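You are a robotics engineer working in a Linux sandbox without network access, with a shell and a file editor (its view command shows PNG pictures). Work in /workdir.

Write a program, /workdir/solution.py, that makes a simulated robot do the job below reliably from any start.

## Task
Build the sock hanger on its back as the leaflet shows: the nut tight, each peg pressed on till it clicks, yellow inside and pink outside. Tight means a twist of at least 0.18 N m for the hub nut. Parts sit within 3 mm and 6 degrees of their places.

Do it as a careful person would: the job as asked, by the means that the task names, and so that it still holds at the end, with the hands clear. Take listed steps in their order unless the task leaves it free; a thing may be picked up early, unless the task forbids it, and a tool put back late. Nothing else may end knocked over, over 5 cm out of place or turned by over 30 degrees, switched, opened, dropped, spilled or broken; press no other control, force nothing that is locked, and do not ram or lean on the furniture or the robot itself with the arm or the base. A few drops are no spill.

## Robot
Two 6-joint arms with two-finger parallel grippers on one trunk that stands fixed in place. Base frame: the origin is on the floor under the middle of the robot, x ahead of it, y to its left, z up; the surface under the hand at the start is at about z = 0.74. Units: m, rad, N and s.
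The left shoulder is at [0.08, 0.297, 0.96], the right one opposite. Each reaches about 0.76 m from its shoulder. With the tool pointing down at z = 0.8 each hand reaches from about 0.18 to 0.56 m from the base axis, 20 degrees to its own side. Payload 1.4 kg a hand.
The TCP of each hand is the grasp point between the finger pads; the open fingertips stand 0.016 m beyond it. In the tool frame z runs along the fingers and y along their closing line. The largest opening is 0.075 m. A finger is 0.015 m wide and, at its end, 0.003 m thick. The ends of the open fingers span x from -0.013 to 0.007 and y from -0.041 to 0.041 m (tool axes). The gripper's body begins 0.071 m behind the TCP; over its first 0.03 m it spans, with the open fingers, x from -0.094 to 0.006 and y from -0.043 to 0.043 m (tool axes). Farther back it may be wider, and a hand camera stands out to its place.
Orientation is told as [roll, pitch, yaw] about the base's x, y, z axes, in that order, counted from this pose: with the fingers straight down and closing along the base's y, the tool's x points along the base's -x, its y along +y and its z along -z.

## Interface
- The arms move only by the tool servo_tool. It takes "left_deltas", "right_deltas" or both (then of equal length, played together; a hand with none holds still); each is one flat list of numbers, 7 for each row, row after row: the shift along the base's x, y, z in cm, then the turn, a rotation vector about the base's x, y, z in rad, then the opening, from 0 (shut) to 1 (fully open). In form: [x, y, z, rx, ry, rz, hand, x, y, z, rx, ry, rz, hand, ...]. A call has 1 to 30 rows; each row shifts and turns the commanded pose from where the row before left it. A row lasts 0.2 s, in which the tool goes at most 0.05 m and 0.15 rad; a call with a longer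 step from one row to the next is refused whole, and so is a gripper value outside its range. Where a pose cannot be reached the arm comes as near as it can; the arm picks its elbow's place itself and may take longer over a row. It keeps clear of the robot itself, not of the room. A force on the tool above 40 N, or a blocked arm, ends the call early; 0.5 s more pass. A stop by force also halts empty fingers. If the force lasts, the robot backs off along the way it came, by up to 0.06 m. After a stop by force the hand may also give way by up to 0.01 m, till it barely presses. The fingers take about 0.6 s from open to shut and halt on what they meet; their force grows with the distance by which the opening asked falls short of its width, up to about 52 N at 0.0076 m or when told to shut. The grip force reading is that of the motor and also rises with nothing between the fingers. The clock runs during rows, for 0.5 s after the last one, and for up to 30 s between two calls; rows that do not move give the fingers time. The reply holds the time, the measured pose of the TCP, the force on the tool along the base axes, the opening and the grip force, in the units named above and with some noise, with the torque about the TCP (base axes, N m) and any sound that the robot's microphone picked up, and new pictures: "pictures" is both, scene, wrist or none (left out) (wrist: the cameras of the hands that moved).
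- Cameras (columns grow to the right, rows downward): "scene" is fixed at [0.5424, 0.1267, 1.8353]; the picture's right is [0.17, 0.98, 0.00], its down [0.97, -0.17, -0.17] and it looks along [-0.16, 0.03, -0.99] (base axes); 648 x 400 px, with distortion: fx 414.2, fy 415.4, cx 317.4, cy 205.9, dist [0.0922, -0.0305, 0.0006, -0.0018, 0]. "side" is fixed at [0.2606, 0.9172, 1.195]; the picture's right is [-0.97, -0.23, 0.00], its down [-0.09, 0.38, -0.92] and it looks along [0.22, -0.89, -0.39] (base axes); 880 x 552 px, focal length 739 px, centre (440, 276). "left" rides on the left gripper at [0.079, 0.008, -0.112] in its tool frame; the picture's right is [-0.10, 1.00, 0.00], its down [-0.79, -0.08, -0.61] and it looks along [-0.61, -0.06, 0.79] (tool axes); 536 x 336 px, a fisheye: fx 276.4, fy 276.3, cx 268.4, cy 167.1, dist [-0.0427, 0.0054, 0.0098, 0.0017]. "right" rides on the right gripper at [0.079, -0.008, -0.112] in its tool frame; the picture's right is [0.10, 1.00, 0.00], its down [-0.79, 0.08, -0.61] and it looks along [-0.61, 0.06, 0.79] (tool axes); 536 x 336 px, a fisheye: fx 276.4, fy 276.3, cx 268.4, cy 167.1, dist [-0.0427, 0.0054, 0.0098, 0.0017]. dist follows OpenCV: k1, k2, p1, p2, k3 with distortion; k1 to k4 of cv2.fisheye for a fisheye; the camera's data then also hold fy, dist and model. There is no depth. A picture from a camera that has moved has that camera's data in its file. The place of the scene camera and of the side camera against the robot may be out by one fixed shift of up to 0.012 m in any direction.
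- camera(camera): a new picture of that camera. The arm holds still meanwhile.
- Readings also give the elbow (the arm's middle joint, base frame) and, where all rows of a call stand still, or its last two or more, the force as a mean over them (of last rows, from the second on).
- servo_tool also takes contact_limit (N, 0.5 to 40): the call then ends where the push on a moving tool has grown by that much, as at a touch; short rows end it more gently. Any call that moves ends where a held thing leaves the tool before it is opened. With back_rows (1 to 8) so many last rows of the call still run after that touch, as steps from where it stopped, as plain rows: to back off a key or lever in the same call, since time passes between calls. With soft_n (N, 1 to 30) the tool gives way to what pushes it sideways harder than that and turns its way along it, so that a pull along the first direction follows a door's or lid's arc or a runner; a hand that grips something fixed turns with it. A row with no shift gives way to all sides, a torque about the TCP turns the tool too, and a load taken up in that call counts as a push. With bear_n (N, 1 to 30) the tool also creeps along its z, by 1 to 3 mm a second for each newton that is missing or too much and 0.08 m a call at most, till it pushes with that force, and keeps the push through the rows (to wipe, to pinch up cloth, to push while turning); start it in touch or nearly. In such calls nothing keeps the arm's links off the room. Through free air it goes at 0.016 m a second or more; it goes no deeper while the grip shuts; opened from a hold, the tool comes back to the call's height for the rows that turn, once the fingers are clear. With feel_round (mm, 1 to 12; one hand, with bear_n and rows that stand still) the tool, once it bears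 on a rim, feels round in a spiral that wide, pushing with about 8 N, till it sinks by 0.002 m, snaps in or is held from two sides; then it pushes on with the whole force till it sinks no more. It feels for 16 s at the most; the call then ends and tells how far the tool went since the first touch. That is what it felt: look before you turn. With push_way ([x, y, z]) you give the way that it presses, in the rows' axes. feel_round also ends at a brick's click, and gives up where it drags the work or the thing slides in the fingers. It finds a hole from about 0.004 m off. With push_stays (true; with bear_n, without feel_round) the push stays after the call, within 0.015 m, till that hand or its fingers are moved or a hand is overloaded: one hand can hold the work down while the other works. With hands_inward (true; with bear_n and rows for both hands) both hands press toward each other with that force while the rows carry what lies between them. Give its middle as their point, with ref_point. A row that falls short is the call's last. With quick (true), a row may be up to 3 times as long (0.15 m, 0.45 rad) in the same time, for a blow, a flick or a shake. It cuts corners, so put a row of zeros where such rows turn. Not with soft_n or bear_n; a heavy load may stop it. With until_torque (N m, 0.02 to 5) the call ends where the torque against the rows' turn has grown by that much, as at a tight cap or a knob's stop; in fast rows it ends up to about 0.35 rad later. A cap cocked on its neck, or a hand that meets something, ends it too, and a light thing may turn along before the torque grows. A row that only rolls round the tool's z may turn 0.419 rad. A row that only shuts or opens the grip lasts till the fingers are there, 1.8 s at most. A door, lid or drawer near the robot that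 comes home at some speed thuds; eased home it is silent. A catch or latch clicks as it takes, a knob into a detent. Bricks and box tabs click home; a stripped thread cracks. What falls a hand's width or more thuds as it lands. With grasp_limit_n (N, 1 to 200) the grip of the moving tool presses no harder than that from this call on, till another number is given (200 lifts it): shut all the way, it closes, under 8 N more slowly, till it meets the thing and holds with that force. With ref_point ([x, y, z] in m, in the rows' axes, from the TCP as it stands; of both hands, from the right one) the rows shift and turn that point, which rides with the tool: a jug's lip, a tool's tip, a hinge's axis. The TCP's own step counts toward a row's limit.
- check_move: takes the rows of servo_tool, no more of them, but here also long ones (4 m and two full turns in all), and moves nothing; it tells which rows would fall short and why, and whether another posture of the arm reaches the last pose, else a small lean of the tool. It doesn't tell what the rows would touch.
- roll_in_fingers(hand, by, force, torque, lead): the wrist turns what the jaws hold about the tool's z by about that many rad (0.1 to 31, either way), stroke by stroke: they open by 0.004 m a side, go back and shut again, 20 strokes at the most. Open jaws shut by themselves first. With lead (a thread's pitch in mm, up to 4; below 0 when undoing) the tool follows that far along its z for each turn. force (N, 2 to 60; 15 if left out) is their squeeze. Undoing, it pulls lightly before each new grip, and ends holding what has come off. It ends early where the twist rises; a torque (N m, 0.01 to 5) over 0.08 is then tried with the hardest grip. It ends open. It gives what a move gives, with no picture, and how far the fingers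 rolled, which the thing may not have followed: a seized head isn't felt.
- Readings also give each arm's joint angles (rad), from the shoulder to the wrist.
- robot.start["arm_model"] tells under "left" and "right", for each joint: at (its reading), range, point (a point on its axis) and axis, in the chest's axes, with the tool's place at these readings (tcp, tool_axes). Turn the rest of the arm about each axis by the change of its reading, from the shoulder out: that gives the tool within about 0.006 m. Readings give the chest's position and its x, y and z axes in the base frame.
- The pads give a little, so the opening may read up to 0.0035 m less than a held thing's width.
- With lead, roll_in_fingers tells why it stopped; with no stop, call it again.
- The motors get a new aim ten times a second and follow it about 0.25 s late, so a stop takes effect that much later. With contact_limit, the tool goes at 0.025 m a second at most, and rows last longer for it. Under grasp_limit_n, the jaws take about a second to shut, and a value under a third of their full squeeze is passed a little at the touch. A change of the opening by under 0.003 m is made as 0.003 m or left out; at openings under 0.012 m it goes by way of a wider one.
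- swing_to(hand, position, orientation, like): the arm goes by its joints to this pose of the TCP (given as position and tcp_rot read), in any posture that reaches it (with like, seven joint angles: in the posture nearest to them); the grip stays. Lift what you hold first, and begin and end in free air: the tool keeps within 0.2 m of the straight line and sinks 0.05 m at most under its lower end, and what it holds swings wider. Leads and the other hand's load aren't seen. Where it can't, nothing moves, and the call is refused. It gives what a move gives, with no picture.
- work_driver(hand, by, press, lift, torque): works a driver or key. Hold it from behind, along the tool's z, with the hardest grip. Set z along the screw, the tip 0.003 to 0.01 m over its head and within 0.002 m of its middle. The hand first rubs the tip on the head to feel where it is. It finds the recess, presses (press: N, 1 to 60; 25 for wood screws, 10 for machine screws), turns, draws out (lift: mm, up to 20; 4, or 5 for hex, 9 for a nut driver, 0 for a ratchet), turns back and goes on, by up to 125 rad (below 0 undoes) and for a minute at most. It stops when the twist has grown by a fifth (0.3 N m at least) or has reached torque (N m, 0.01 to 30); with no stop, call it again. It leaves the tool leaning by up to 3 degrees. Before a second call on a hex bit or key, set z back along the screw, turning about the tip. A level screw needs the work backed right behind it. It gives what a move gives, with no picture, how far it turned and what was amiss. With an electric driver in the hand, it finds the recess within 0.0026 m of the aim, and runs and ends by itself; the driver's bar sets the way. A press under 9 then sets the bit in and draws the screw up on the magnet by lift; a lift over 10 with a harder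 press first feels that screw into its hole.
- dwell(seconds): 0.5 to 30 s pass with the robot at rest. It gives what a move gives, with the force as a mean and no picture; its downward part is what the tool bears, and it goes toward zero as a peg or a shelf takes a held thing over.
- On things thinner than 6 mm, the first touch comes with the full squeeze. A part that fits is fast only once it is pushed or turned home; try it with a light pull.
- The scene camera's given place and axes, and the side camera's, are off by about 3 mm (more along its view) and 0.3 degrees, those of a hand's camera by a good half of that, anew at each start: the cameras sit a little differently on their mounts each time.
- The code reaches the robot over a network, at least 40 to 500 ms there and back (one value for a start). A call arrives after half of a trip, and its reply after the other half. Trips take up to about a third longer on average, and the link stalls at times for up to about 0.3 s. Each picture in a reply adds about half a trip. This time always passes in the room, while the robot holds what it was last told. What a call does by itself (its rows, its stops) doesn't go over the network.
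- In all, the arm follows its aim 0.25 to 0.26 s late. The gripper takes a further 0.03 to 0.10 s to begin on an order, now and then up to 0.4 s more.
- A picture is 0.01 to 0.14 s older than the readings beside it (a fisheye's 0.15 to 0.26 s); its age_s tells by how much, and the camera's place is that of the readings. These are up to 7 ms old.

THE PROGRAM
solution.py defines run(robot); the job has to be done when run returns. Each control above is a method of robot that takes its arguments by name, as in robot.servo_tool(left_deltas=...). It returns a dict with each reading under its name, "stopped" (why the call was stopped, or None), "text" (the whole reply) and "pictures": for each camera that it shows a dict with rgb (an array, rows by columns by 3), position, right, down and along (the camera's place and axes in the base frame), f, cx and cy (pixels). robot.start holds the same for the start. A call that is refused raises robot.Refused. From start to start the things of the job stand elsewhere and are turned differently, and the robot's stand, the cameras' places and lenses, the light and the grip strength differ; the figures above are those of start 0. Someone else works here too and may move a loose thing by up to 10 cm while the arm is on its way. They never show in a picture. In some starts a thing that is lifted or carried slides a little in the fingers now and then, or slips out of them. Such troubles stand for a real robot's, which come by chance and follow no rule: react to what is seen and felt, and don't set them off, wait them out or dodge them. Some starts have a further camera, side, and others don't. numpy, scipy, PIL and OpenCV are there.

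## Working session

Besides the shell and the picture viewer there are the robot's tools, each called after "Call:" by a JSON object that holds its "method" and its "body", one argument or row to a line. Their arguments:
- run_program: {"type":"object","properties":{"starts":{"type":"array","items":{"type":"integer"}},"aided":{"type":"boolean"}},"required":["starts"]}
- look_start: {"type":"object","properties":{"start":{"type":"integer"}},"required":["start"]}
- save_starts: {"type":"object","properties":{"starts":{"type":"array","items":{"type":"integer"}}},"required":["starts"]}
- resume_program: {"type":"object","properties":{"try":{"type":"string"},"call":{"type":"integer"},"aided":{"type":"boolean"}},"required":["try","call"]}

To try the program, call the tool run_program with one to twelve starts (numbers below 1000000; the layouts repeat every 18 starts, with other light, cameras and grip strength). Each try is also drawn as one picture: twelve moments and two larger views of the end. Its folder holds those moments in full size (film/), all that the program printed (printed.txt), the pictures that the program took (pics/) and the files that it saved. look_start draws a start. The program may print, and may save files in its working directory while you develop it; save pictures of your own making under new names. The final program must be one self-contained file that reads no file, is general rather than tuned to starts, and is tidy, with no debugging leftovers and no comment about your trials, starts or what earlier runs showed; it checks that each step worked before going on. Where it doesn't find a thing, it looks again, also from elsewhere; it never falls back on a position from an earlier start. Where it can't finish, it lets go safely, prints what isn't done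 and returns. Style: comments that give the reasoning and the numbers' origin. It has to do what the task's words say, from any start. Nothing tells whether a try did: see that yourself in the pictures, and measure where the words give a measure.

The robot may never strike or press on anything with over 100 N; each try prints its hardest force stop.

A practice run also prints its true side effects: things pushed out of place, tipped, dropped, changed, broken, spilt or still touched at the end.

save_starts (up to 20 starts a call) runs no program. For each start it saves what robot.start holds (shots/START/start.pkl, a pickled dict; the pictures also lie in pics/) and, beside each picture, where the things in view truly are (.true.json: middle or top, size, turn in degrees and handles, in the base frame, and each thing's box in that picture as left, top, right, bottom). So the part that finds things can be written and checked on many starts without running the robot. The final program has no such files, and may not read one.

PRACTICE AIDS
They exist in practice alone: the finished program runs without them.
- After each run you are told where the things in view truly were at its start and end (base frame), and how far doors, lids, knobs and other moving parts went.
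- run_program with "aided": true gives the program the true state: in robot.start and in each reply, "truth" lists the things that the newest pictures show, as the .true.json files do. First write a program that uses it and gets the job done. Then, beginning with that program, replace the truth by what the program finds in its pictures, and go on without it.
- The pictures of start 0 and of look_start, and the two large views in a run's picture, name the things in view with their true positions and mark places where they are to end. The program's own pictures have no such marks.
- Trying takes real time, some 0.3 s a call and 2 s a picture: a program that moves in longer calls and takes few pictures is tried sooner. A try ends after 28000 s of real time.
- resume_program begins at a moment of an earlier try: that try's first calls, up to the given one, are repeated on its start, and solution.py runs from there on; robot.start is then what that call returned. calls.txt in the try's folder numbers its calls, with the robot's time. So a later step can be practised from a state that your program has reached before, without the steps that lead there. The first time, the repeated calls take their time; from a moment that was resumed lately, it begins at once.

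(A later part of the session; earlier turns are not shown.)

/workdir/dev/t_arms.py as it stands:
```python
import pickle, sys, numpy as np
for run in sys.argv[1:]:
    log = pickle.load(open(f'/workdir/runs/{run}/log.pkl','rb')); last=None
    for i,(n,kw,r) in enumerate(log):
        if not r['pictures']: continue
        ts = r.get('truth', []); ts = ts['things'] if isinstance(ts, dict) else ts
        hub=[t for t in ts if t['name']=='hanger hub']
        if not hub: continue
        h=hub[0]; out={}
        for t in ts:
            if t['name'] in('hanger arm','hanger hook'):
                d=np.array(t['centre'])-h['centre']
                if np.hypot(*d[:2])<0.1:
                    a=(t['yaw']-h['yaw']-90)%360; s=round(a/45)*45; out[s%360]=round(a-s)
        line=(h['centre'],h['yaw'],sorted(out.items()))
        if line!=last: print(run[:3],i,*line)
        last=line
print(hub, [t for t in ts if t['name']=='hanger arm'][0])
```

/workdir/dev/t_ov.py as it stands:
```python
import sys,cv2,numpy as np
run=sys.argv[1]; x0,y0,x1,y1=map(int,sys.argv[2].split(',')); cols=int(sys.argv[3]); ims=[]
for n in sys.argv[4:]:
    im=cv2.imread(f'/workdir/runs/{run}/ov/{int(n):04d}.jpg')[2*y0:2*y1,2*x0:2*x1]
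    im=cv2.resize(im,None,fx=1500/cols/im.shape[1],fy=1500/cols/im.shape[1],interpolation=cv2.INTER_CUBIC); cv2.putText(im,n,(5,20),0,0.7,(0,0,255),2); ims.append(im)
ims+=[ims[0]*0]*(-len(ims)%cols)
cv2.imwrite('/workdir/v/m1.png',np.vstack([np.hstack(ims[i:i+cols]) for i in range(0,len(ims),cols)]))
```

Call:
{"method": "run_program", "body": {
  "starts": [0,1,3,6],
  "aided": true
}}

```text
start 0: the program ran to its end; ended at 1395 s after 865 calls; force stops 0; side effects: none; picture: runs/025_start0/film.png
truly, at the start (base frame, m): hanger hub middle [0.435, 0.118, 0.766], turned -95.0 degrees; hanger arm middle [0.343, 0.228, 0.759], turned 167.0 degrees; hanger arm middle [0.424, 0.275, 0.759], turned 0.0 degrees; hanger arm middle [0.402, -0.036, 0.759], turned 103.0 degrees; hanger arm middle [0.424, -0.125, 0.759], turned 0.0 degrees; hanger hook middle [0.556, -0.16, 0.755], turned 73.0 degrees; clamp disc middle [0.647, 0.386, 0.746], turned -11.0 degrees; hub nut middle [0.544, 0.386, 0.754], turned -84.0 degrees; yellow hanger peg middle [0.42, 0.385, 0.78], turned -90.0 degrees; yellow hanger peg middle [0.48, 0.445, 0.78], turned -90.0 degrees; yellow hanger peg middle [0.42, -0.185, 0.78], turned -90.0 degrees; yellow hanger peg middle [0.48, -0.245, 0.78], turned -90.0 degrees; pink hanger peg middle [0.48, 0.385, 0.78], turned -90.0 degrees; pink hanger peg middle [0.42, 0.445, 0.78], turned -90.0 degrees; pink hanger peg middle [0.48, -0.185, 0.78], turned -90.0 degrees; pink hanger peg middle [0.42, -0.245, 0.78], turned -90.0 degrees
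truly, at the end (base frame, m): hanger hub middle [0.282, 0.18, 0.763], turned -92.0 degrees; hanger arm middle [0.22, 0.245, 0.749], turned 135.0 degrees; hanger arm middle [0.349, 0.242, 0.761], turned 44.0 degrees; hanger arm middle [0.218, 0.116, 0.749], turned -135.0 degrees; hanger arm middle [0.347, 0.114, 0.761], turned -45.0 degrees; hanger hook middle [0.355, 0.178, 0.758], turned -1.0 degrees; clamp disc middle [0.282, 0.179, 0.765], turned -69.0 degrees; hub nut middle [0.281, 0.18, 0.779], turned 167.0 degrees; yellow hanger peg middle [0.351, 0.246, 0.799], turned -137.0 degrees; yellow hanger peg middle [0.211, 0.251, 0.787], turned 135.0 degrees; yellow hanger peg middle [0.212, 0.114, 0.786], turned -134.0 degrees; yellow hanger peg middle [0.346, 0.111, 0.799], turned -46.0 degrees; pink hanger peg middle [0.389, 0.283, 0.803], turned -136.0 degrees; pink hanger peg middle [0.321, 0.261, 0.754], turned -10.0 degrees; pink hanger peg middle [0.385, 0.072, 0.802], turned -47.0 degrees; pink hanger peg middle [0.174, 0.074, 0.783], turned 45.0 degrees
Trying again, since the teal hook is not clearly seen.
Trying again, since the teal hook is not clearly seen.
Trying again, since the pink peg is not clearly seen in the fingers.
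Trying again, since the pink peg is not clearly seen in the fingers.
Trying again, since the pink peg is not clearly seen.
Trying again, since the pink peg is not clearly seen in the fingers.
Trying again, since the pink peg is not clearly seen in the fingers.
Trying again, since the pink peg is not clearly seen in the fingers.
Trying again, since the pink peg is out of reach.
Trying again, since the pink peg is out of reach.
Trying again, since the pink peg is out of reach.
Trying again, since the pink peg is out of reach.
Trying again, since the pink peg is out of reach.
Trying again, since the pink peg is out of reach.
Trying again, since the pink peg is out of reach.
Trying again, since the pink peg is out of reach.
Trying again, since the pink peg is out of reach.
Not done: press on the pink pegs.

start 1: the program ran to its end; ended at 1401 s after 732 calls; force stops 9, the hardest at 50 N; side effects: socks yellow1 is still touched; picture: runs/025_start1/film.png
truly, at the start (base frame, m): hanger hub middle [0.356, -0.074, 0.766], turned -155.0 degrees; hanger arm middle [0.424, 0.125, 0.759], turned 0.0 degrees; hanger arm middle [0.424, 0.075, 0.759], turned 0.0 degrees; hanger arm middle [0.374, -0.231, 0.759], turned -13.0 degrees; hanger arm middle [0.379, -0.289, 0.759], turned -176.0 degrees; hanger hook middle [0.543, -0.258, 0.755], turned -40.0 degrees; clamp disc middle [0.555, 0.115, 0.753], turned -90.0 degrees; hub nut middle [0.528, 0.308, 0.754], turned -123.0 degrees; yellow hanger peg middle [0.42, 0.185, 0.78], turned -90.0 degrees; yellow hanger peg middle [0.48, 0.245, 0.78], turned -90.0 degrees; yellow hanger peg middle [0.42, -0.385, 0.78], turned -90.0 degrees; yellow hanger peg middle [0.48, -0.445, 0.78], turned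 -90.0 degrees; pink hanger peg middle [0.48, 0.185, 0.78], turned -90.0 degrees; pink hanger peg middle [0.42, 0.245, 0.78], turned -90.0 degrees; pink hanger peg middle [0.48, -0.385, 0.78], turned -90.0 degrees; pink hanger peg middle [0.42, -0.445, 0.78], turned -90.0 degrees
truly, at the end (base frame, m): hanger hub middle [0.43, -0.089, 0.767], turned -58.0 degrees; hanger arm middle [0.448, 0.0, 0.759], turned 80.0 degrees; hanger arm middle [0.519, -0.111, 0.759], turned -14.0 degrees; hanger arm middle [0.341, -0.071, 0.759], turned 169.0 degrees; hanger arm middle [0.411, -0.179, 0.759], turned -102.0 degrees; hanger hook middle [0.491, -0.052, 0.755], turned 31.0 degrees; clamp disc middle [0.431, -0.089, 0.769], turned -101.0 degrees; hub nut middle [0.43, -0.089, 0.783], turned 159.0 degrees; yellow hanger peg middle [0.338, -0.07, 0.797], turned -10.0 degrees; yellow hanger peg middle [0.264, 0.592, 0.986], turned -35.0 degrees; yellow hanger peg middle [0.41, -0.182, 0.796], turned 78.0 degrees; yellow hanger peg middle [0.523, -0.112, 0.797], turned -14.0 degrees; pink hanger peg middle [0.481, 0.185, 0.78], turned -90.0 degrees; pink hanger peg middle [0.421, 0.245, 0.78], turned -90.0 degrees; pink hanger peg middle [0.481, -0.385, 0.78], turned -90.0 degrees; pink hanger peg middle [0.421, -0.445, 0.78], turned -90.0 degrees
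Trying again, since the left arm falls short.
Trying again, since the left arm falls short.
Trying again, since the left arm was stopped: stopped in row 2 (left hand): the force on the tool passed its limit at 45 N (the readings are from after the stop); the commanded pose is now the measured one.
Trying again, since the left arm was stopped: stopped in row 2 (left hand): the force on the tool passed its limit at 47 N (the readings are from after the stop); the commanded pose is now the measured one.
Trying again, since the left arm was stopped: stopped in row 2 (left hand): the force on the tool passed its limit at 49 N (the readings are from after the stop); the commanded pose is now the measured one.
Trying again, since the left arm was stopped: stopped in row 2 (left hand): the force on the tool passed its limit at 50 N (the readings are from after the stop); the commanded pose is now the measured one.
Trying again, since the left arm was stopped: stopped in row 2 (left hand): the force on the tool passed its limit at 46 N (the readings are from after the stop); the commanded pose is now the measured one.
Trying again, since the left arm was stopped: stopped in row 2 (left hand): the force on the tool passed its limit at 48 N (the readings are from after the stop); the commanded pose is now the measured one.
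Trying again, since the left arm was stopped: stopped in row 2 (left hand): the force on the tool passed its limit at 44 N (the readings are from after the stop); the commanded pose is now the measured one.
Trying again, since the left arm was stopped: stopped in row 2 (left hand): the force on the tool passed its limit at 49 N (the readings are from after the stop); the commanded pose is now the measured one.
While leaving, the left arm was stopped: stopped in row 2 (left hand): the force on the tool passed its limit at 48 N (the readings are from after the stop); the commanded pose is now the measured one.
Not done: press on the yellow pegs; press on the pink pegs.

start 3: the program ran to its end; ended at 1686 s after 970 calls; force stops 0; side effects: none; picture: runs/025_start3/film.png
truly, at the start (base frame, m): hanger hub middle [0.256, 0.032, 0.766], turned 57.0 degrees; hanger arm middle [0.324, 0.225, 0.759], turned 0.0 degrees; hanger arm middle [0.324, 0.175, 0.759], turned 0.0 degrees; hanger arm middle [0.286, -0.169, 0.759], turned 26.0 degrees; hanger arm middle [0.324, -0.225, 0.759], turned 0.0 degrees; hanger hook middle [0.438, -0.159, 0.755], turned 17.0 degrees; clamp disc middle [0.455, 0.215, 0.753], turned -90.0 degrees; hub nut middle [0.31, 0.427, 0.747], turned -176.0 degrees; yellow hanger peg middle [0.32, 0.285, 0.78], turned -90.0 degrees; yellow hanger peg middle [0.38, 0.345, 0.78], turned -90.0 degrees; yellow hanger peg middle [0.32, -0.285, 0.78], turned -90.0 degrees; yellow hanger peg middle [0.38, -0.345, 0.78], turned -90.0 degrees; pink hanger peg middle [0.38, 0.285, 0.78], turned -90.0 degrees; pink hanger peg middle [0.32, 0.345, 0.78], turned -90.0 degrees; pink hanger peg middle [0.38, -0.285, 0.78], turned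 -90.0 degrees; pink hanger peg middle [0.32, -0.345, 0.78], turned -90.0 degrees
truly, at the end (base frame, m): hanger hub middle [0.288, 0.071, 0.767], turned -90.0 degrees; hanger arm middle [0.352, 0.136, 0.759], turned 46.0 degrees; hanger arm middle [0.226, 0.005, 0.759], turned -133.0 degrees; hanger arm middle [0.222, 0.133, 0.759], turned 138.0 degrees; hanger arm middle [0.354, 0.007, 0.759], turned -43.0 degrees; hanger hook middle [0.36, 0.073, 0.755], turned 3.0 degrees; clamp disc middle [0.289, 0.07, 0.769], turned 72.0 degrees; hub nut middle [0.288, 0.071, 0.783], turned -26.0 degrees; yellow hanger peg middle [0.217, 0.138, 0.797], turned 138.0 degrees; yellow hanger peg middle [0.355, 0.139, 0.797], turned -133.0 degrees; yellow hanger peg middle [0.223, 0.002, 0.797], turned 47.0 degrees; yellow hanger peg middle [0.357, 0.005, 0.796], turned -43.0 degrees; pink hanger peg middle [0.393, 0.179, 0.797], turned -133.0 degrees; pink hanger peg middle [0.261, 0.163, 0.78], turned 136.0 degrees; pink hanger peg middle [0.398, -0.034, 0.796], turned -43.0 degrees; pink hanger peg middle [0.307, -0.09, 0.78], turned 86.0 degrees
Trying again, since the pink peg is not clearly seen in the fingers.
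Trying again, since the hanger is not clearly seen.
Not done: press on the pink pegs.

start 6: the program ran to its end; ended at 1522 s after 768 calls; force stops 0; side effects: socks yellow0 on the floor; picture: runs/025_start6/film.png
truly, at the start (base frame, m): hanger hub middle [0.459, -0.022, 0.766], turned 50.0 degrees; hanger arm middle [0.334, 0.277, 0.759], turned 21.0 degrees; hanger arm middle [0.374, 0.225, 0.759], turned 0.0 degrees; hanger arm middle [0.305, -0.144, 0.759], turned 172.0 degrees; hanger arm middle [0.286, 0.14, 0.759], turned 165.0 degrees; hanger hook middle [0.505, -0.195, 0.755], turned -90.0 degrees; clamp disc middle [0.505, 0.265, 0.753], turned -90.0 degrees; hub nut middle [0.539, 0.421, 0.754], turned 176.0 degrees; yellow hanger peg middle [0.37, 0.335, 0.78], turned -90.0 degrees; yellow hanger peg middle [0.43, 0.395, 0.78], turned -90.0 degrees; yellow hanger peg middle [0.37, -0.235, 0.78], turned -90.0 degrees; yellow hanger peg middle [0.43, -0.295, 0.78], turned -90.0 degrees; pink hanger peg middle [0.43, 0.335, 0.78], turned -90.0 degrees; pink hanger peg middle [0.37, 0.395, 0.78], turned -90.0 degrees; pink hanger peg middle [0.43, -0.235, 0.78], turned -90.0 degrees; pink hanger peg middle [0.37, -0.295, 0.78], turned -90.0 degrees
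truly, at the end (base frame, m): hanger hub middle [0.4, 0.007, 0.767], turned 5.0 degrees; hanger arm middle [0.46, 0.076, 0.759], turned 50.0 degrees; hanger arm middle [0.472, -0.05, 0.759], turned -37.0 degrees; hanger arm middle [0.343, -0.064, 0.759], turned -129.0 degrees; hanger arm middle [0.329, 0.063, 0.759], turned 142.0 degrees; hanger hook middle [0.392, 0.078, 0.755], turned 98.0 degrees; clamp disc middle [0.401, 0.007, 0.769], turned -116.0 degrees; hub nut middle [0.4, 0.007, 0.783], turned 42.0 degrees; yellow hanger peg middle [0.187, 0.439, 0.008], turned -108.0 degrees; yellow hanger peg middle [0.462, 0.079, 0.797], turned -130.0 degrees; yellow hanger peg middle [0.34, -0.066, 0.797], turned -129.0 degrees; yellow hanger peg middle [0.475, -0.052, 0.797], turned -38.0 degrees; pink hanger peg middle [0.498, 0.122, 0.797], turned -130.0 degrees; pink hanger peg middle [0.282, 0.1, 0.797], turned 142.0 degrees; pink hanger peg middle [0.519, -0.087, 0.797], turned -39.0 degrees; pink hanger peg middle [0.306, -0.11, 0.797], turned -128.0 degrees
Trying again, since the hanger is not clearly seen.
The sock hanger is built.
```

```bash
cd /workdir; cat > dev/tr.sh <<'EOF'
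#!/bin/bash
# tr.sh run from to [all]
awk -v a=$2 -v b=$3 '{n=substr($1,2)+0; if(n>=a&&n<=b) print}' /workdir/runs/$1/trace.txt | { if [ -z "$4" ]; then grep -v "  see"; else cat; fi; } | sed -E 's/ +/ /g; s/\[ /[/g; s/ missing 16 \[\]//; s/rot \[[^]]*\] //; s/ \{\}//g; s/carrier err/c/' | cut -c1-${W:-190}
EOF
chmod +x dev/tr.sh; dev/tr.sh 025_start0 140 720 | grep -v inhand
```

```text
[163 t261] PRESS arm 6 3s [0.14 0.27 14.16] -> [0.94 -0.4 -1.91] depth 11.5 f 4.0
[164 t264] PRESS arm 6 3s [0.94 -0.4 -1.91] -> [0.93 -0.46 -1.92] depth 10.9 f 8.1
[168 t268] look_at [0.55 -0.16 0.76] 0.21
[171 t279] take teal hook right cost 1.6 at [540.95 -205.51 746.95] yaw 73 tilt 0 lean 26 w 13 to [470.73 36.77 746.98] yaw -0 tilt 0
[173 t284] MISHAP the teal hook is not clearly seen
[175 t287] look_at [0.55 -0.16 0.76] 0.21
[177 t291] take teal hook right cost 2.3 at [540.95 -205.23 746.95] yaw 73 tilt 0 lean 26 w 13 to [471.04 36.41 746.96] yaw -0 tilt 0
[179 t295] MISHAP the teal hook is not clearly seen
[181 t298] look_at [0.55 -0.16 0.76] 0.21
[183 t302] take teal hook right cost 3.0 at [540.46 -205.12 747. ] yaw 73 tilt 0 lean 26 w 13 to [471.04 36.42 746.95] yaw -0 tilt 0
[202 t329] PRESS hook 6 3s [0.03 -0.52 13.11] -> [0.43 0.27 11.92] depth -2.8 f 7.2
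[210 t337] PRESS hook 6 3s [0.14 0.2 12.71] -> [0.04 -0.38 -2.02] depth 11.5 f 4.5
[211 t340] PRESS hook 6 3s [0.04 -0.38 -2.02] -> [0.18 -0.08 -2.12] depth 11.1 f 8.3
[216 t345] look_at [0.64 0.39 0.75] 0.21
[219 t356] take white disc left cost 1.5 at [643.72 385.7 739.96] yaw 0 tilt 1 lean 26 w 29 to [444.17 36.87 763.49] yaw -60 tilt 0
[240 t382] PRESS disc 6 3s [-0.08 -0.43 25.36] -> [0.04 0.32 -1.87] depth 23.2 f 3.9
[241 t384] PRESS disc 6 3s [0.04 0.32 -1.87] -> [0.46 0.4 -1.61] depth 22.3 f 8.3
[245 t388] look_at [0.54 0.39 0.75] 0.21
[247 t393] take red nut left cost 1.1 at [540.33 385.53 747. ] yaw -0 tilt 0 lean 9 w 26 to [444.49 36.92 776.51] yaw -0 tilt 0
[264 t416] PRESS nut 6 3s [3.35 3.36 11.5 ] -> [2.84 3.65 8.91] depth -0.9 f 6.2
[270 t423] PRESS nut 6 3s [-0.37 -0.33 12.77] -> [0.08 -0.2 4.01] depth 4.1 f 5.1
[284 t448] stroke left 3.5 lean 0 False None z 5.1 [2. 2.15 -0.54 0. -0.05] [1.1, 1.1, 0.3, 0.7, -0.2]
[293 t469] stroke left 3.5 lean 0 False None z 4.5 [2.22 2.5 0. 0. -0.06] [1.4, 1.2, 0.7, 0.9, -0.1]
[305 t492] stroke left 3.5 lean 0 False None z 4.0 [1.56 2.67 -0.46 0. -0.06] [2.0, 1.5, 1.8, 1.5, 0.4]
[318 t516] stroke left 3.5 lean 0 False None z 3.5 [2.39 1.99 -0.99 0. -0.07] [1.9, 1.0, 2.4, 1.7, 0.1]
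[328 t538] stroke left 3.5 lean 0 False None z 3.1 [2.16 2.29 -0.55 0. -0.08] [1.9, 1.1, 2.2, 1.6, 0.2]
[341 t562] stroke left 3.5 lean 0 False None z 2.5 [2.34 2.82 -1.01 0. -0.08] [2.4, 1.4, 2.5, 2.0, 0.6]
[353 t585] stroke left 3.5 lean 0 False None z 2.0 [2.38 2.53 -0.48 0. -0.08] [3.1, 1.8, 2.7, 2.3, 0.8]
[363 t607] stroke left 3.5 lean 0 False None z 1.4 [1.72 3.26 -0.85 0. -0.08] [3.5, 2.1, 2.9, 2.7, 1.0]
[376 t631] stroke left 3.5 lean 0 False None z 0.7 [2.32 2.26 -0.21 0. -0.09] [3.4, 1.5, 2.9, 2.6, 0.4]
[389 t655] stroke left 3.5 lean 0 False None z 0.1 [1.33 3.21 -0.62 0. -0.09] [3.4, 1.8, 3.0, 2.9, 0.6]
[398 t678] stroke left 3.5 lean 0 False None z 0.0 [1.99 2.62 -0.48 0. -0.09] [3.7, 2.1, 3.3, 3.2, 0.9]
[408 t697] stroke left 3.5 lean 0 False 0.8037859747393457 z 0.0 [1.26 1.91 -0.48 0. -0.09] [3.6, 2.0, 3.5, 3.2, 1.1]
[417 t709] stroke left 3.5 lean 0 False 0.08207544690982971 z 0.0 [1.08 0.37 -0.48 0. -0.1 ] [3.7, 2.0, 3.7, 3.3, 1.6]
[417 t709] look_at [0.44 0.04 0.77] 0.3
[427 t730] stroke left 3.5 lean 0 True None z 0.2 [2.99 2.67 -0.71 0. -0.1 ] [4.0, 1.6, 4.0, 3.4, 1.6]
[436 t741] straighten white arm 4.0 -> 0.8
[446 t760] straighten white arm 3.9 -> 1.5
[455 t772] straighten white arm 1.3 -> 0.6
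[467 t801] stroke left 3.5 lean 0 False 2.232738602539651 z 0.2 [0.01 2.9 -0.64 0. -0.11] [1.5, -0.1, 1.9, 1.3, -0.8]
[479 t818] stroke left 3.5 lean 0 False 0.17850240930977979 z 0.2 [0.85 2.28 -0.65 0. -0.11] [2.5, 0.8, 2.7, 2.2, 0.7]
[479 t818] look_at [0.44 0.04 0.77] 0.3
[491 t840] stroke left 3.5 lean 0 True None z 0.2 [2.69 2.88 -0.62 0. -0.11] [2.5, 0.6, 2.6, 2.2, 0.9]
[501 t853] straighten white arm 2.5 -> 0.6
[510 t873] stroke left 3.5 lean 0 False 2.2215143651498144 z 0.0 [-0.27 2.27 -0.45 0. -0.12] [1.3, -0.2, 1.8, 1.3, -0.1]
[519 t888] stroke left 3.5 lean 0 False 0.20662089649613158 z 0.1 [1.78 1.85 -0.58 0. -0.12] [2.9, 1.2, 3.1, 2.7, 1.9]
[519 t888] look_at [0.43 0.04 0.77] 0.3
[521 t891] look_at [0.48 0.44 0.78] 0.21
[523 t896] take yellow peg left cost 0.3 at [476.6 444.7 747.01] yaw 76 tilt 0 lean 9 w 11 to [366.03 109.9 762.95] yaw -44 tilt 0
[541 t925] PRESS peg 6 3s [-0.05 -0.4 10.79] -> [-0.52 -0.35 6.97] depth 0.0 f 6.2
[542 t928] PRESS peg 19 3s [-0.52 -0.35 6.97] -> [-1.06 0.06 -0.42] depth 5.8 f 16.8 {'heard': 'snap'}
[546 t932] take yellow peg left cost 0.3 at [416.89 384.69 747.05] yaw 88 tilt 0 lean 9 w 14 to [501.79 109.33 762.96] yaw 45 tilt 0
[562 t955] PRESS peg 6 3s [-0.35 -0.01 10.05] -> [-0.07 0.3 6.15] depth 0.9 f 5.6
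[563 t958] PRESS peg 19 3s [-0.07 0.3 6.15] -> [-0.93 0.58 -2.48] depth 7.9 f 16.7 {'heard': 'snap'}
[567 t962] take yellow peg right cost 0.3 at [418.42 -188.13 747.11] yaw 92 tilt 0 lean 9 w 11 to [366.65 -23.55 762.77] yaw 47 tilt 0
[588 t995] PRESS peg 6 3s [0.08 -0.19 11.38] -> [-0.47 -0.02 6.08] depth 1.0 f 5.7
[589 t998] PRESS peg 19 3s [-0.47 -0.02 6.08] -> [-1.15 -0.41 -1.43] depth 6.7 f 17.2 {'heard': 'snap'}
[593 t1002] take yellow peg right cost 0.6 at [478.71 -248.15 747.02] yaw 92 tilt 0 lean 26 w 14 to [501.46 -24.45 762.84] yaw 136 tilt 0
[610 t1026] PRESS peg 6 3s [0.38 -0.31 12.56] -> [0.5 -0.35 4.54] depth 2.4 f 6.1
[611 t1029] PRESS peg 19 3s [0.5 -0.35 4.54] -> [0.58 -0.76 -3.62] depth 8.8 f 17.8 {'heard': 'snap'}
[615 t1033] take pink peg left cost 0.3 at [416.53 444.3 747.01] yaw 89 tilt 0 lean 0 w 11 to [325.18 148.48 763. ] yaw -43 tilt 0
[633 t1063] REGAIN [433.99 43.81 746.8 ] yaw -1 tilt 0 -> [379.26 94.04 747. ] yaw -1 tilt 0
[633 t1063] MISHAP the pink peg is not clearly seen in the fingers
[634 t1064] put_down pink peg [348.91 186.53 747. ] yaw 71 tilt 0
[643 t1079] take pink peg right cost 0.3 at [418.64 -248.19 747.03] yaw 92 tilt 0 lean 0 w 14 to [276.92 -16.48 763.31] yaw 48 tilt 0
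[646 t1088] REGAIN [380.71 93.39 747.02] yaw -1 tilt 0 -> [380.64 83.61 747. ] yaw -4 tilt 0
[656 t1100] MISHAP the pink peg is not clearly seen in the fingers
[657 t1101] put_down pink peg [299.92 -125.42 740. ] yaw 24 tilt 0
[666 t1112] take pink peg right cost 0.3 at [301.17 -125.18 740. ] yaw 26 tilt 0 lean 9 w 11 to [276. -17.37 763.23] yaw 46 tilt 0
[668 t1118] MISHAP the pink peg is not clearly seen
[670 t1120] look_at [0.3 -0.13 0.77] 0.21
[672 t1123] look_at [0.3 -0.13 0.77] 0.21
[674 t1126] take pink peg right cost 0.3 at [301.34 -124.25 740. ] yaw 26 tilt 0 lean 0 w 14 to [276.04 -17.41 763.25] yaw -134 tilt 0
[694 t1156] PRESS peg 6 3s [0.01 -0.52 10.9 ] -> [1.83 -1.37 -0.17] depth 7.5 f 4.1
[695 t1158] PRESS peg 19 3s [1.83 -1.37 -0.17] -> [2.32 -2.01 -7.53] depth 12.8 f 17.3 {'heard': 'snap'}
[699 t1163] take pink peg left cost 0.3 at [476.55 383.64 747.07] yaw 88 tilt 0 lean 9 w 14 to [488.6 198.04 762.85] yaw 45 tilt 0
```

View /workdir/runs/025_start0/film.png

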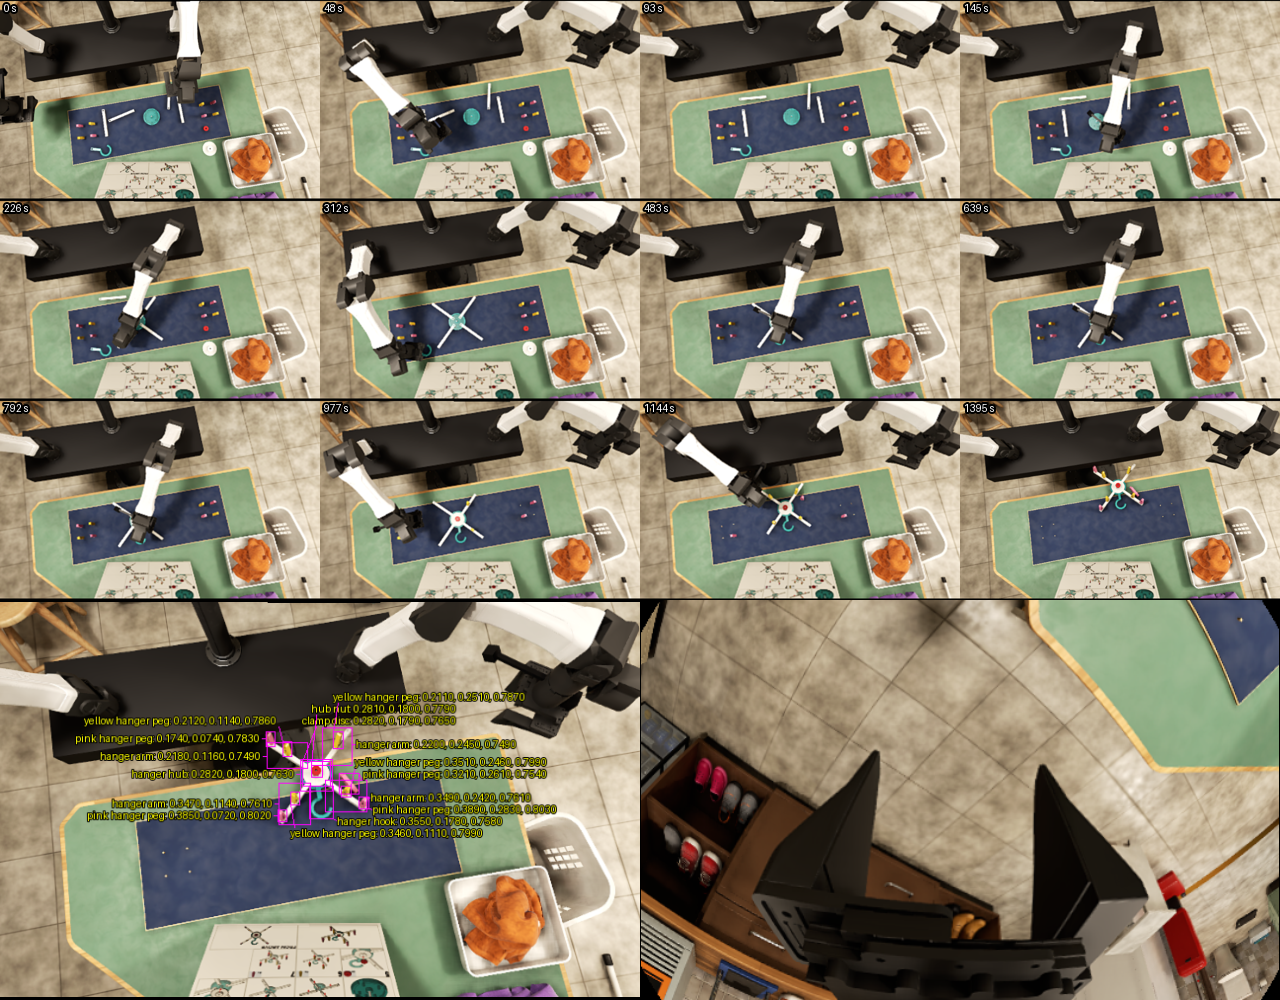

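```bash
cd /workdir/dev; python t_arms.py 025_start0 | awk '$2>260 && $2<630' | cut -c5-120 | awk 'NR%1==0' | head -50
```

```text
275 [0.448, 0.039, 0.766] -91.0 [(0, 0), (45, 1), (135, 1), (225, 1), (315, 1)]
287 [0.447, 0.04, 0.766] -91.0 [(0, 0), (45, 1), (135, 1), (225, 1), (315, 1)]
296 [0.447, 0.04, 0.766] -92.0 [(0, 1), (45, 2), (135, 2), (225, 2), (315, 2)]
308 [0.446, 0.041, 0.766] -91.0 [(0, -1), (45, 0), (135, 1), (225, 2), (315, 1)]
321 [0.446, 0.041, 0.766] -92.0 [(0, 1), (45, 1), (135, 2), (225, 3), (315, 2)]
344 [0.446, 0.042, 0.766] -92.0 [(0, 1), (45, 1), (135, 3), (225, 3), (315, 2)]
356 [0.446, 0.042, 0.766] -92.0 [(0, 0), (45, 1), (135, 3), (225, 3), (315, 2)]
366 [0.445, 0.043, 0.766] -92.0 [(0, 0), (45, 1), (135, 3), (225, 3), (315, 2)]
379 [0.445, 0.043, 0.766] -93.0 [(0, 1), (45, 2), (135, 3), (225, 3), (315, 3)]
392 [0.444, 0.044, 0.766] -93.0 [(0, 0), (45, 2), (135, 3), (225, 3), (315, 3)]
401 [0.444, 0.044, 0.767] -94.0 [(0, 0), (45, 1), (135, 3), (225, 3), (315, 2)]
410 [0.443, 0.044, 0.767] -93.0 [(0, 1), (45, 1), (135, 3), (225, 3), (315, 2)]
419 [0.442, 0.042, 0.767] -90.0 [(0, 1), (45, 1), (135, 3), (225, 3), (315, 3)]
429 [0.443, 0.043, 0.767] -89.0 [(0, 1), (45, 1), (135, 3), (225, 3), (315, 2)]
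436 [0.443, 0.043, 0.767] -91.0 [(0, 1), (45, 2), (135, 3), (225, 3), (315, 3)]
446 [0.443, 0.044, 0.767] -92.0 [(0, 1), (45, 1), (135, 3), (225, 3), (315, 3)]
455 [0.443, 0.044, 0.767] -92.0 [(0, 0), (45, 1), (135, 2), (225, 3), (315, 2)]
469 [0.44, 0.044, 0.767] -92.0 [(0, 1), (45, 1), (135, 3), (225, 3), (315, 2)]
481 [0.439, 0.044, 0.767] -91.0 [(0, 1), (45, 1), (135, 2), (225, 2), (315, 2)]
493 [0.439, 0.045, 0.767] -91.0 [(0, 2), (45, 2), (135, 3), (225, 3), (315, 3)]
501 [0.439, 0.045, 0.767] -92.0 [(0, 2), (45, 2), (135, 3), (225, 3), (315, 3)]
512 [0.436, 0.045, 0.767] -91.0 [(0, 2), (45, 1), (135, 3), (225, 3), (315, 2)]
521 [0.436, 0.045, 0.767] -92.0 [(0, 3), (45, 2), (135, 3), (225, 3), (315, 3)]
615 [0.437, 0.046, 0.767] -92.0 [(0, 2), (45, 2), (135, 3), (225, 3), (315, 3)]
```

```bash
cd /workdir; W=150 dev/tr.sh 025_start1 0 700 | grep -v -e inhand -e look_at | sed 's/ tilt 0//g'
```

```text
[22 t69] take teal hub right cost 0.3 at [351.86 -81.54 746.99] yaw -65 lean 9 w 16 to [442.59 -88.24 747. ] yaw -0
[33 t91] put_down teal hub [442.59 -88.24 747. ] yaw -0
[41 t105] take white arm right cost 0.8 at [307.04 -223.46 747.01] yaw -13 lean 0 w 13 to [422.87 -70.19 747. ] yaw 135
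[60 t140] PRESS arm 6 3s [0.19 0.35 14.26] -> [0.04 0.01 -0.39] depth 10.0 f 3.9
[61 t143] PRESS arm 6 3s [0.04 0.01 -0.39] -> [0.04 -0.13 -0.38] depth 9.3 f 8.2
[65 t148] take white arm right cost 1.1 at [356.17 67.77 746.95] yaw -0 lean 17 w 13 to [461.42 -107.78 747.02] yaw -45
[84 t184] PRESS arm 6 3s [-0.34 0.17 13.3 ] -> [-0.39 -0.2 -1.02] depth 10.6 f 4.4
[85 t187] PRESS arm 6 3s [-0.39 -0.2 -1.02] -> [-0.27 -0.05 -1. ] depth 10.0 f 7.8
[93 t201] take white arm right cost 1.3 at [439.08 -293.36 746.91] yaw -176 lean 9 w 13 to [424.26 -107.9 746.99] yaw -135
[114 t236] PRESS arm 6 3s [-0.16 0.41 14.24] -> [-0.95 0.66 10.51] depth -1.2 f 6.1
[118 t242] PRESS arm 6 3s [-0.29 0.13 14.61] -> [0.02 -0.26 -1.23] depth 10.9 f 3.4
[119 t245] PRESS arm 6 3s [0.02 -0.26 -1.23] -> [0.03 0.13 -1.31] depth 10.3 f 8.0
[123 t250] take white arm right cost 1.5 at [356.21 117.5 746.98] yaw 0 lean 34 w 13 to [461.71 -69.22 747.01] yaw 45
[146 t287] PRESS arm 6 3s [0.18 -0.42 12.82] -> [0.64 -0.62 0.09] depth 9.5 f 4.4
[147 t290] PRESS arm 6 3s [0.64 -0.62 0.09] -> [1.97 -0.91 -1.76] depth 10.8 f 8.0
[153 t300] take teal hook right cost 1.2 at [505.52 -237.56 746.93] yaw -40 lean 17 w 13 to [471.42 -86.9 746.98] yaw 0
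[169 t327] PRESS hook 6 3s [0.19 0.39 13.1 ] -> [-0.27 0.47 11.42] depth -2.3 f 7.0
[172 t332] PRESS hook 6 3s [-0.34 0.22 12.86] -> [-0.84 -0.89 -1.68] depth 11.3 f 3.7
[173 t335] PRESS hook 6 3s [-0.84 -0.89 -1.68] -> [-0.83 -0.87 -1.88] depth 10.8 f 8.2
[180 t352] take white disc left cost 1.4 at [551.37 107.26 746.99] yaw 1 lean 26 w 29 to [444.91 -86.81 763.52] yaw -40
[200 t381] PRESS disc 6 3s [-0.08 0.2 24.66] -> [2.71 -0.32 22.64] depth -1.7 f 6.5
[207 t391] PRESS disc 6 3s [0.04 0.27 26.59] -> [1.06 0.55 -1.62] depth 23.2 f 2.4
[208 t394] PRESS disc 6 3s [1.06 0.55 -1.62] -> [1.4 0.08 -2.04] depth 22.8 f 7.9
[214 t404] take red nut left cost 2.1 at [524.72 300.75 745.97] yaw 1 tilt 1 lean 17 w 26 to [533.48 235.65 747. ] yaw -47
[223 t419] put_down red nut [533.48 235.65 747. ] yaw -47
[232 t433] take red nut left cost 1.5 at [532.04 234.74 747. ] yaw -47 lean 26 w 26 to [445.17 -86.4 776.45] yaw -0
[253 t467] PRESS nut 6 3s [2.37 3.51 11.74] -> [3.29 2.11 8.76] depth -0.9 f 6.8
[263 t480] PRESS nut 6 3s [0.59 0.39 12.59] -> [1.21 -0.12 4.28] depth 3.7 f 5.8
[278 t516] stroke right 3.5 lean 0 False None z 5.0 [4.31 8.27 -0.49 0. -0.08] [-0.7, 1.1, 1.6, -0.4, 0.9]
[288 t541] stroke right 3.5 lean 0 False None z 4.6 [4.62 8.53 -0.08 0. -0.08] [-0.3, 2.0, 2.5, -0.0, 1.7]
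[297 t564] stroke right 3.5 lean 0 False None z 4.3 [3.81 8.64 -0.71 0. -0.07] [-0.4, 2.4, 3.1, 0.4, 1.4]
[306 t587] stroke right 3.5 lean 0 False None z 3.8 [3.99 8.15 -1.23 0. -0.07] [0.2, 3.0, 3.3, 1.2, 1.9]
[318 t614] stroke right 3.5 lean 0 False None z 3.3 [3.43 8.82 -0.73 0. -0.06] [0.2, 3.1, 3.2, 1.4, 1.5]
[329 t639] stroke right 3.5 lean 0 False None z 2.8 [4.16 8.17 -1.23 0. -0.05] [0.1, 3.3, 3.3, 1.9, 1.3]
[341 t666] stroke right 3.5 lean 0 False None z 2.3 [4.1 8.33 -0.71 0. -0.05] [0.3, 3.4, 3.4, 2.1, 1.0]
[353 t692] stroke right 3.5 lean 0 False None z 1.7 [3.71 7.99 -1.12 0. -0.04] [0.1, 3.5, 3.5, 2.6, 1.0]
[367 t722] stroke right 3.5 lean 0 False None z 1.1 [4.42 9.47 -0.53 0. -0.04] [0.5, 3.8, 3.7, 3.2, 0.9]
[377 t746] stroke right 3.5 lean 0 False None z 0.4 [3.93 8.21 -0.85 0. -0.03] [0.3, 3.9, 3.8, 3.6, 0.7]
[387 t773] stroke right 3.5 lean 0 False None z 0.0 [4.6 9.51 -0.44 0. -0.03] [0.0, 3.3, 3.9, 3.8, 0.2]
[398 t794] stroke right 3.5 lean 0 False 0.2669536533289465 z 0.0 [3.97 6.57 -0.44 0. -0.02] [-0.6, 3.2, 4.0, 3.5, 0.1]
[408 t809] stroke right 3.5 lean 0 False 0.26679464972591926 z 0.0 [4.42 6.21 -0.44 0. -0.02] [-0.2, 3.5, 4.2, 3.7, 0.5]
[421 t836] stroke right 3.5 lean 0 True None z 0.4 [4.16 7.78 -0.84 0. -0.02] [-0.4, 3.2, 4.3, 3.6, 0.3]
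[421 t836] straighten white arm 3.2 -> 3.2
[432 t858] straighten white arm 4.3 -> 0.6
[442 t880] straighten white arm 1.5 -> 0.7
[453 t905] stroke right 3.5 lean 9 False 2.715877736858063 z 0.1 [4.8 9.66 -0.55 0. -0.02] [-1.2, 2.9, 1.0, 1.4, -0.8]
[464 t926] stroke right 3.5 lean 9 False 0.35595042887734074 z 0.2 [5.87 7.22 -0.64 0. -0.02] [-1.5, 2.9, 1.8, 1.7, -0.2]
[474 t948] stroke right 3.5 lean 9 True None z 0.3 [4.47 7.93 -0.73 0. -0.02] [-0.9, 2.8, 2.4, 2.1, 0.1]
[474 t948] straighten white arm 2.8 -> 2.8
[485 t972] straighten white arm 2.4 -> 0.6
[495 t993] straighten white arm 0.1 -> 0.4
[503 t1016] stroke right 3.5 lean 9 False 2.6880919596492423 z 0.1 [4.59 9.2 -0.5 0. -0.03] [-1.4, 3.0, 1.3, 1.2, -0.7]
[511 t1033] stroke right 3.5 lean 9 False 0.32929078887330565 z 0.1 [4.1 7.93 -0.58 0. -0.03] [-1.5, 3.1, 2.3, 1.7, 0.2]
[513 t1038] take yellow peg right cost 0.3 at [416.99 -394.18 747.05] yaw 94 lean 9 w 11 to [386.13 -144.92 762.98] yaw -136
[530 t1070] PRESS peg 6 3s [-0.06 0.05 11.63] -> [0.45 0.28 5.96] depth 1.0 f 6.1
[531 t1073] PRESS peg 19 3s [0.45 0.28 5.96] -> [0.87 0.19 -1.14] depth 6.5 f 17.0 {'heard': 'snap'}
[535 t1078] take yellow peg left cost 0.4 at [417.47 178. 747.09] yaw 86 lean 9 w 11 to [389.93 -11.26 762.87] yaw 135
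[558 t1119] PRESS peg 6 3s [0.93 0.13 12.03] -> [1.33 -0.1 6.54] depth 0.6 f 5.2
[559 t1122] PRESS peg 19 3s [1.33 -0.1 6.54] -> [2.14 0.19 -1.28] depth 6.7 f 16.9 {'heard': 'snap'}
[566 t1138] take yellow peg right cost 0.5 at [477.17 -454.46 747.03] yaw 94 lean 17 w 14 to [518.33 -150.5 762.91] yaw 131
[585 t1168] PRESS peg 6 3s [0.17 0.37 10.05] -> [0.23 0.5 5.99] depth 1.1 f 5.6
[586 t1172] PRESS peg 19 3s [0.23 0.5 5.99] -> [0.19 0.62 -1.81] depth 7.1 f 17.1 {'heard': 'snap'}
[590 t1177] take yellow peg left cost 0.9 at [477.19 237.72 747.03] yaw 89 lean 34 w 14 to [523.8 -12.52 762.68] yaw 45
[615 t1219] PRESS peg 6 3s [0.36 -0.88 12.82] -> [0.31 -2.92 8.26] depth -1.3 f 6.4
[616 t1222] PRESS peg 19 3s [0.31 -2.92 8.26] -> [2.7 -25.84 -22.57] depth 29.0 f 10.1
[617 t1226] PRESS peg 26 3s [2.7 -25.84 -22.57] -> [3.24 -44.47 -41.11] depth 46.2 f 18.7
[628 t1240] PRESS peg 6 3s [0.38 -1.37 10.24] -> [0.38 -0.84 9.05] depth -2.3 f 7.5
[629 t1244] PRESS peg 19 3s [0.38 -0.84 9.05] -> [0.44 -9.99 3.18] depth 2.1 f 17.4
[630 t1247] PRESS peg 26 3s [0.44 -9.99 3.18] -> [3.01 -21.76 -6.77] depth 11.2 f 23.2
[642 t1262] PRESS peg 6 3s [-1.02 -0.53 13.34] -> [-1.06 -1.71 13.41] depth -6.8 f 8.4
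[643 t1266] PRESS peg 19 3s [-1.06 -1.71 13.41] -> [-0.46 -4.46 8.19] depth -3.1 f 18.6
[644 t1269] PRESS peg 26 3s [-0.46 -4.46 8.19] -> [1.61 -14.08 -5.36] depth 9.7 f 23.4
[658 t1288] PRESS peg 6 3s [1.89 -1.78 8.95] -> [1.84 -1.06 10.4 ] depth -3.9 f 9.2
[659 t1291] PRESS peg 19 3s [1.84 -1.06 10.4 ] -> [1.51 1.24 6.17] depth -1.0 f 17.9
[660 t1294] PRESS peg 26 3s [1.51 1.24 6.17] -> [1.08 2.23 -1.08] depth 5.3 f 24.3
[669 t1304] MISHAP the left arm falls short
[674 t1311] MISHAP the left arm falls short
[679 t1317] put_down yellow peg [492.03 40.76 747. ] yaw 113
[683 t1326] MISHAP the left arm was stopped: stopped in row 2 (left hand): the force on the tool passed its limit at 45 N (the readings are from after
[685 t1328] put_down yellow peg [492.03 40.76 747. ] yaw 113
[689 t1334] MISHAP the left arm was stopped: stopped in row 2 (left hand): the force on the tool passed its limit at 47 N (the readings are from after
[691 t1337] put_down yellow peg [492.02 40.76 747. ] yaw 113
[695 t1343] MISHAP the left arm was stopped: stopped in row 2 (left hand): the force on the tool passed its limit at 49 N (the readings are from after
[697 t1345] put_down yellow peg [492.02 40.76 747. ] yaw 113
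```

```bash
cd /workdir; W=170 dev/tr.sh 025_start1 590 645 all | grep -v -e PRESS; ls runs/025_start1/ov | tail -12 | tr '\n' ' '; cd dev; python t_ov.py 025_start1 130,0,410,260 4 $(ls ../runs/025_start1/ov | sed 's/.jpg//' | awk '$1>590 && $1<700' | head -4)
```

```text
[590 t1177] see right 0.4s ypeg:1.0/0.72 warm:0.8/0.90 thub:0.6/0.56 wdisc:0.8/0.68 thook:0.6/0.54 warm:0.7/0.82 ypeg:1.0/0.76 warm:0.3/0.77 rnut:1.0/0.49 warm:0.2/0.93 y
[590 t1177] take yellow peg left cost 0.9 at [477.19 237.72 747.03] yaw 89 tilt 0 lean 34 w 14 to [523.8 -12.52 762.68] yaw 45 tilt 0
[593 t1187] see left 0.3s ypeg:0.9/0.64 ppeg:1.0/0.84 warm:0.8/0.76 thook:0.7/0.84 ppeg:0.3/0.35 thub:0.2/0.39 wdisc:0.2/0.80
[597 t1192] see left 0.2s ppeg:0.7/0.60 ypeg:0.7/0.60 ppeg:1.0/0.91 warm:0.8/0.74 thook:0.6/0.76 thub:0.1/0.37
[602 t1201] see left 0.4s ypeg*:0.6/0.83 warm:0.7/0.86 wdisc:0.8/0.71 thook:0.7/0.57 thub:0.5/0.52 warm:0.7/0.76 ypeg:1.0/0.70 warm:0.6/0.80 ypeg:1.0/0.65 rnut:1.0/0.81 y
[602 t1201] inhand [26.32 -0.2 49.77] err [3.61 6.88 -1.91 0.21 -0.82] c [2.91 7.75 0.44 -0.35 -0.15] REL [-0.12 -1.11 -2.36]
[606 t1207] see left 0.4s ypeg*:0.6/0.76 warm:0.8/0.83 thub:0.5/0.48 wdisc:0.9/0.63 thook:0.6/0.65 warm:0.7/0.80 ypeg:1.0/0.68 warm:0.6/0.78 ypeg:1.0/0.65 rnut:1.0/0.81 w
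[606 t1207] inhand [26.41 -0.13 49.56] err [4.37 7.24 -1.91 -0.1 0.88] c [2.86 7.72 0.44 -0.29 -0.16] REL [0.73 -1.41 -2.35]
0597.jpg 0602.jpg 0606.jpg 0681.jpg 0687.jpg 0693.jpg 0699.jpg 0705.jpg 0711.jpg 0717.jpg 0723.jpg 0729.jpg 
```

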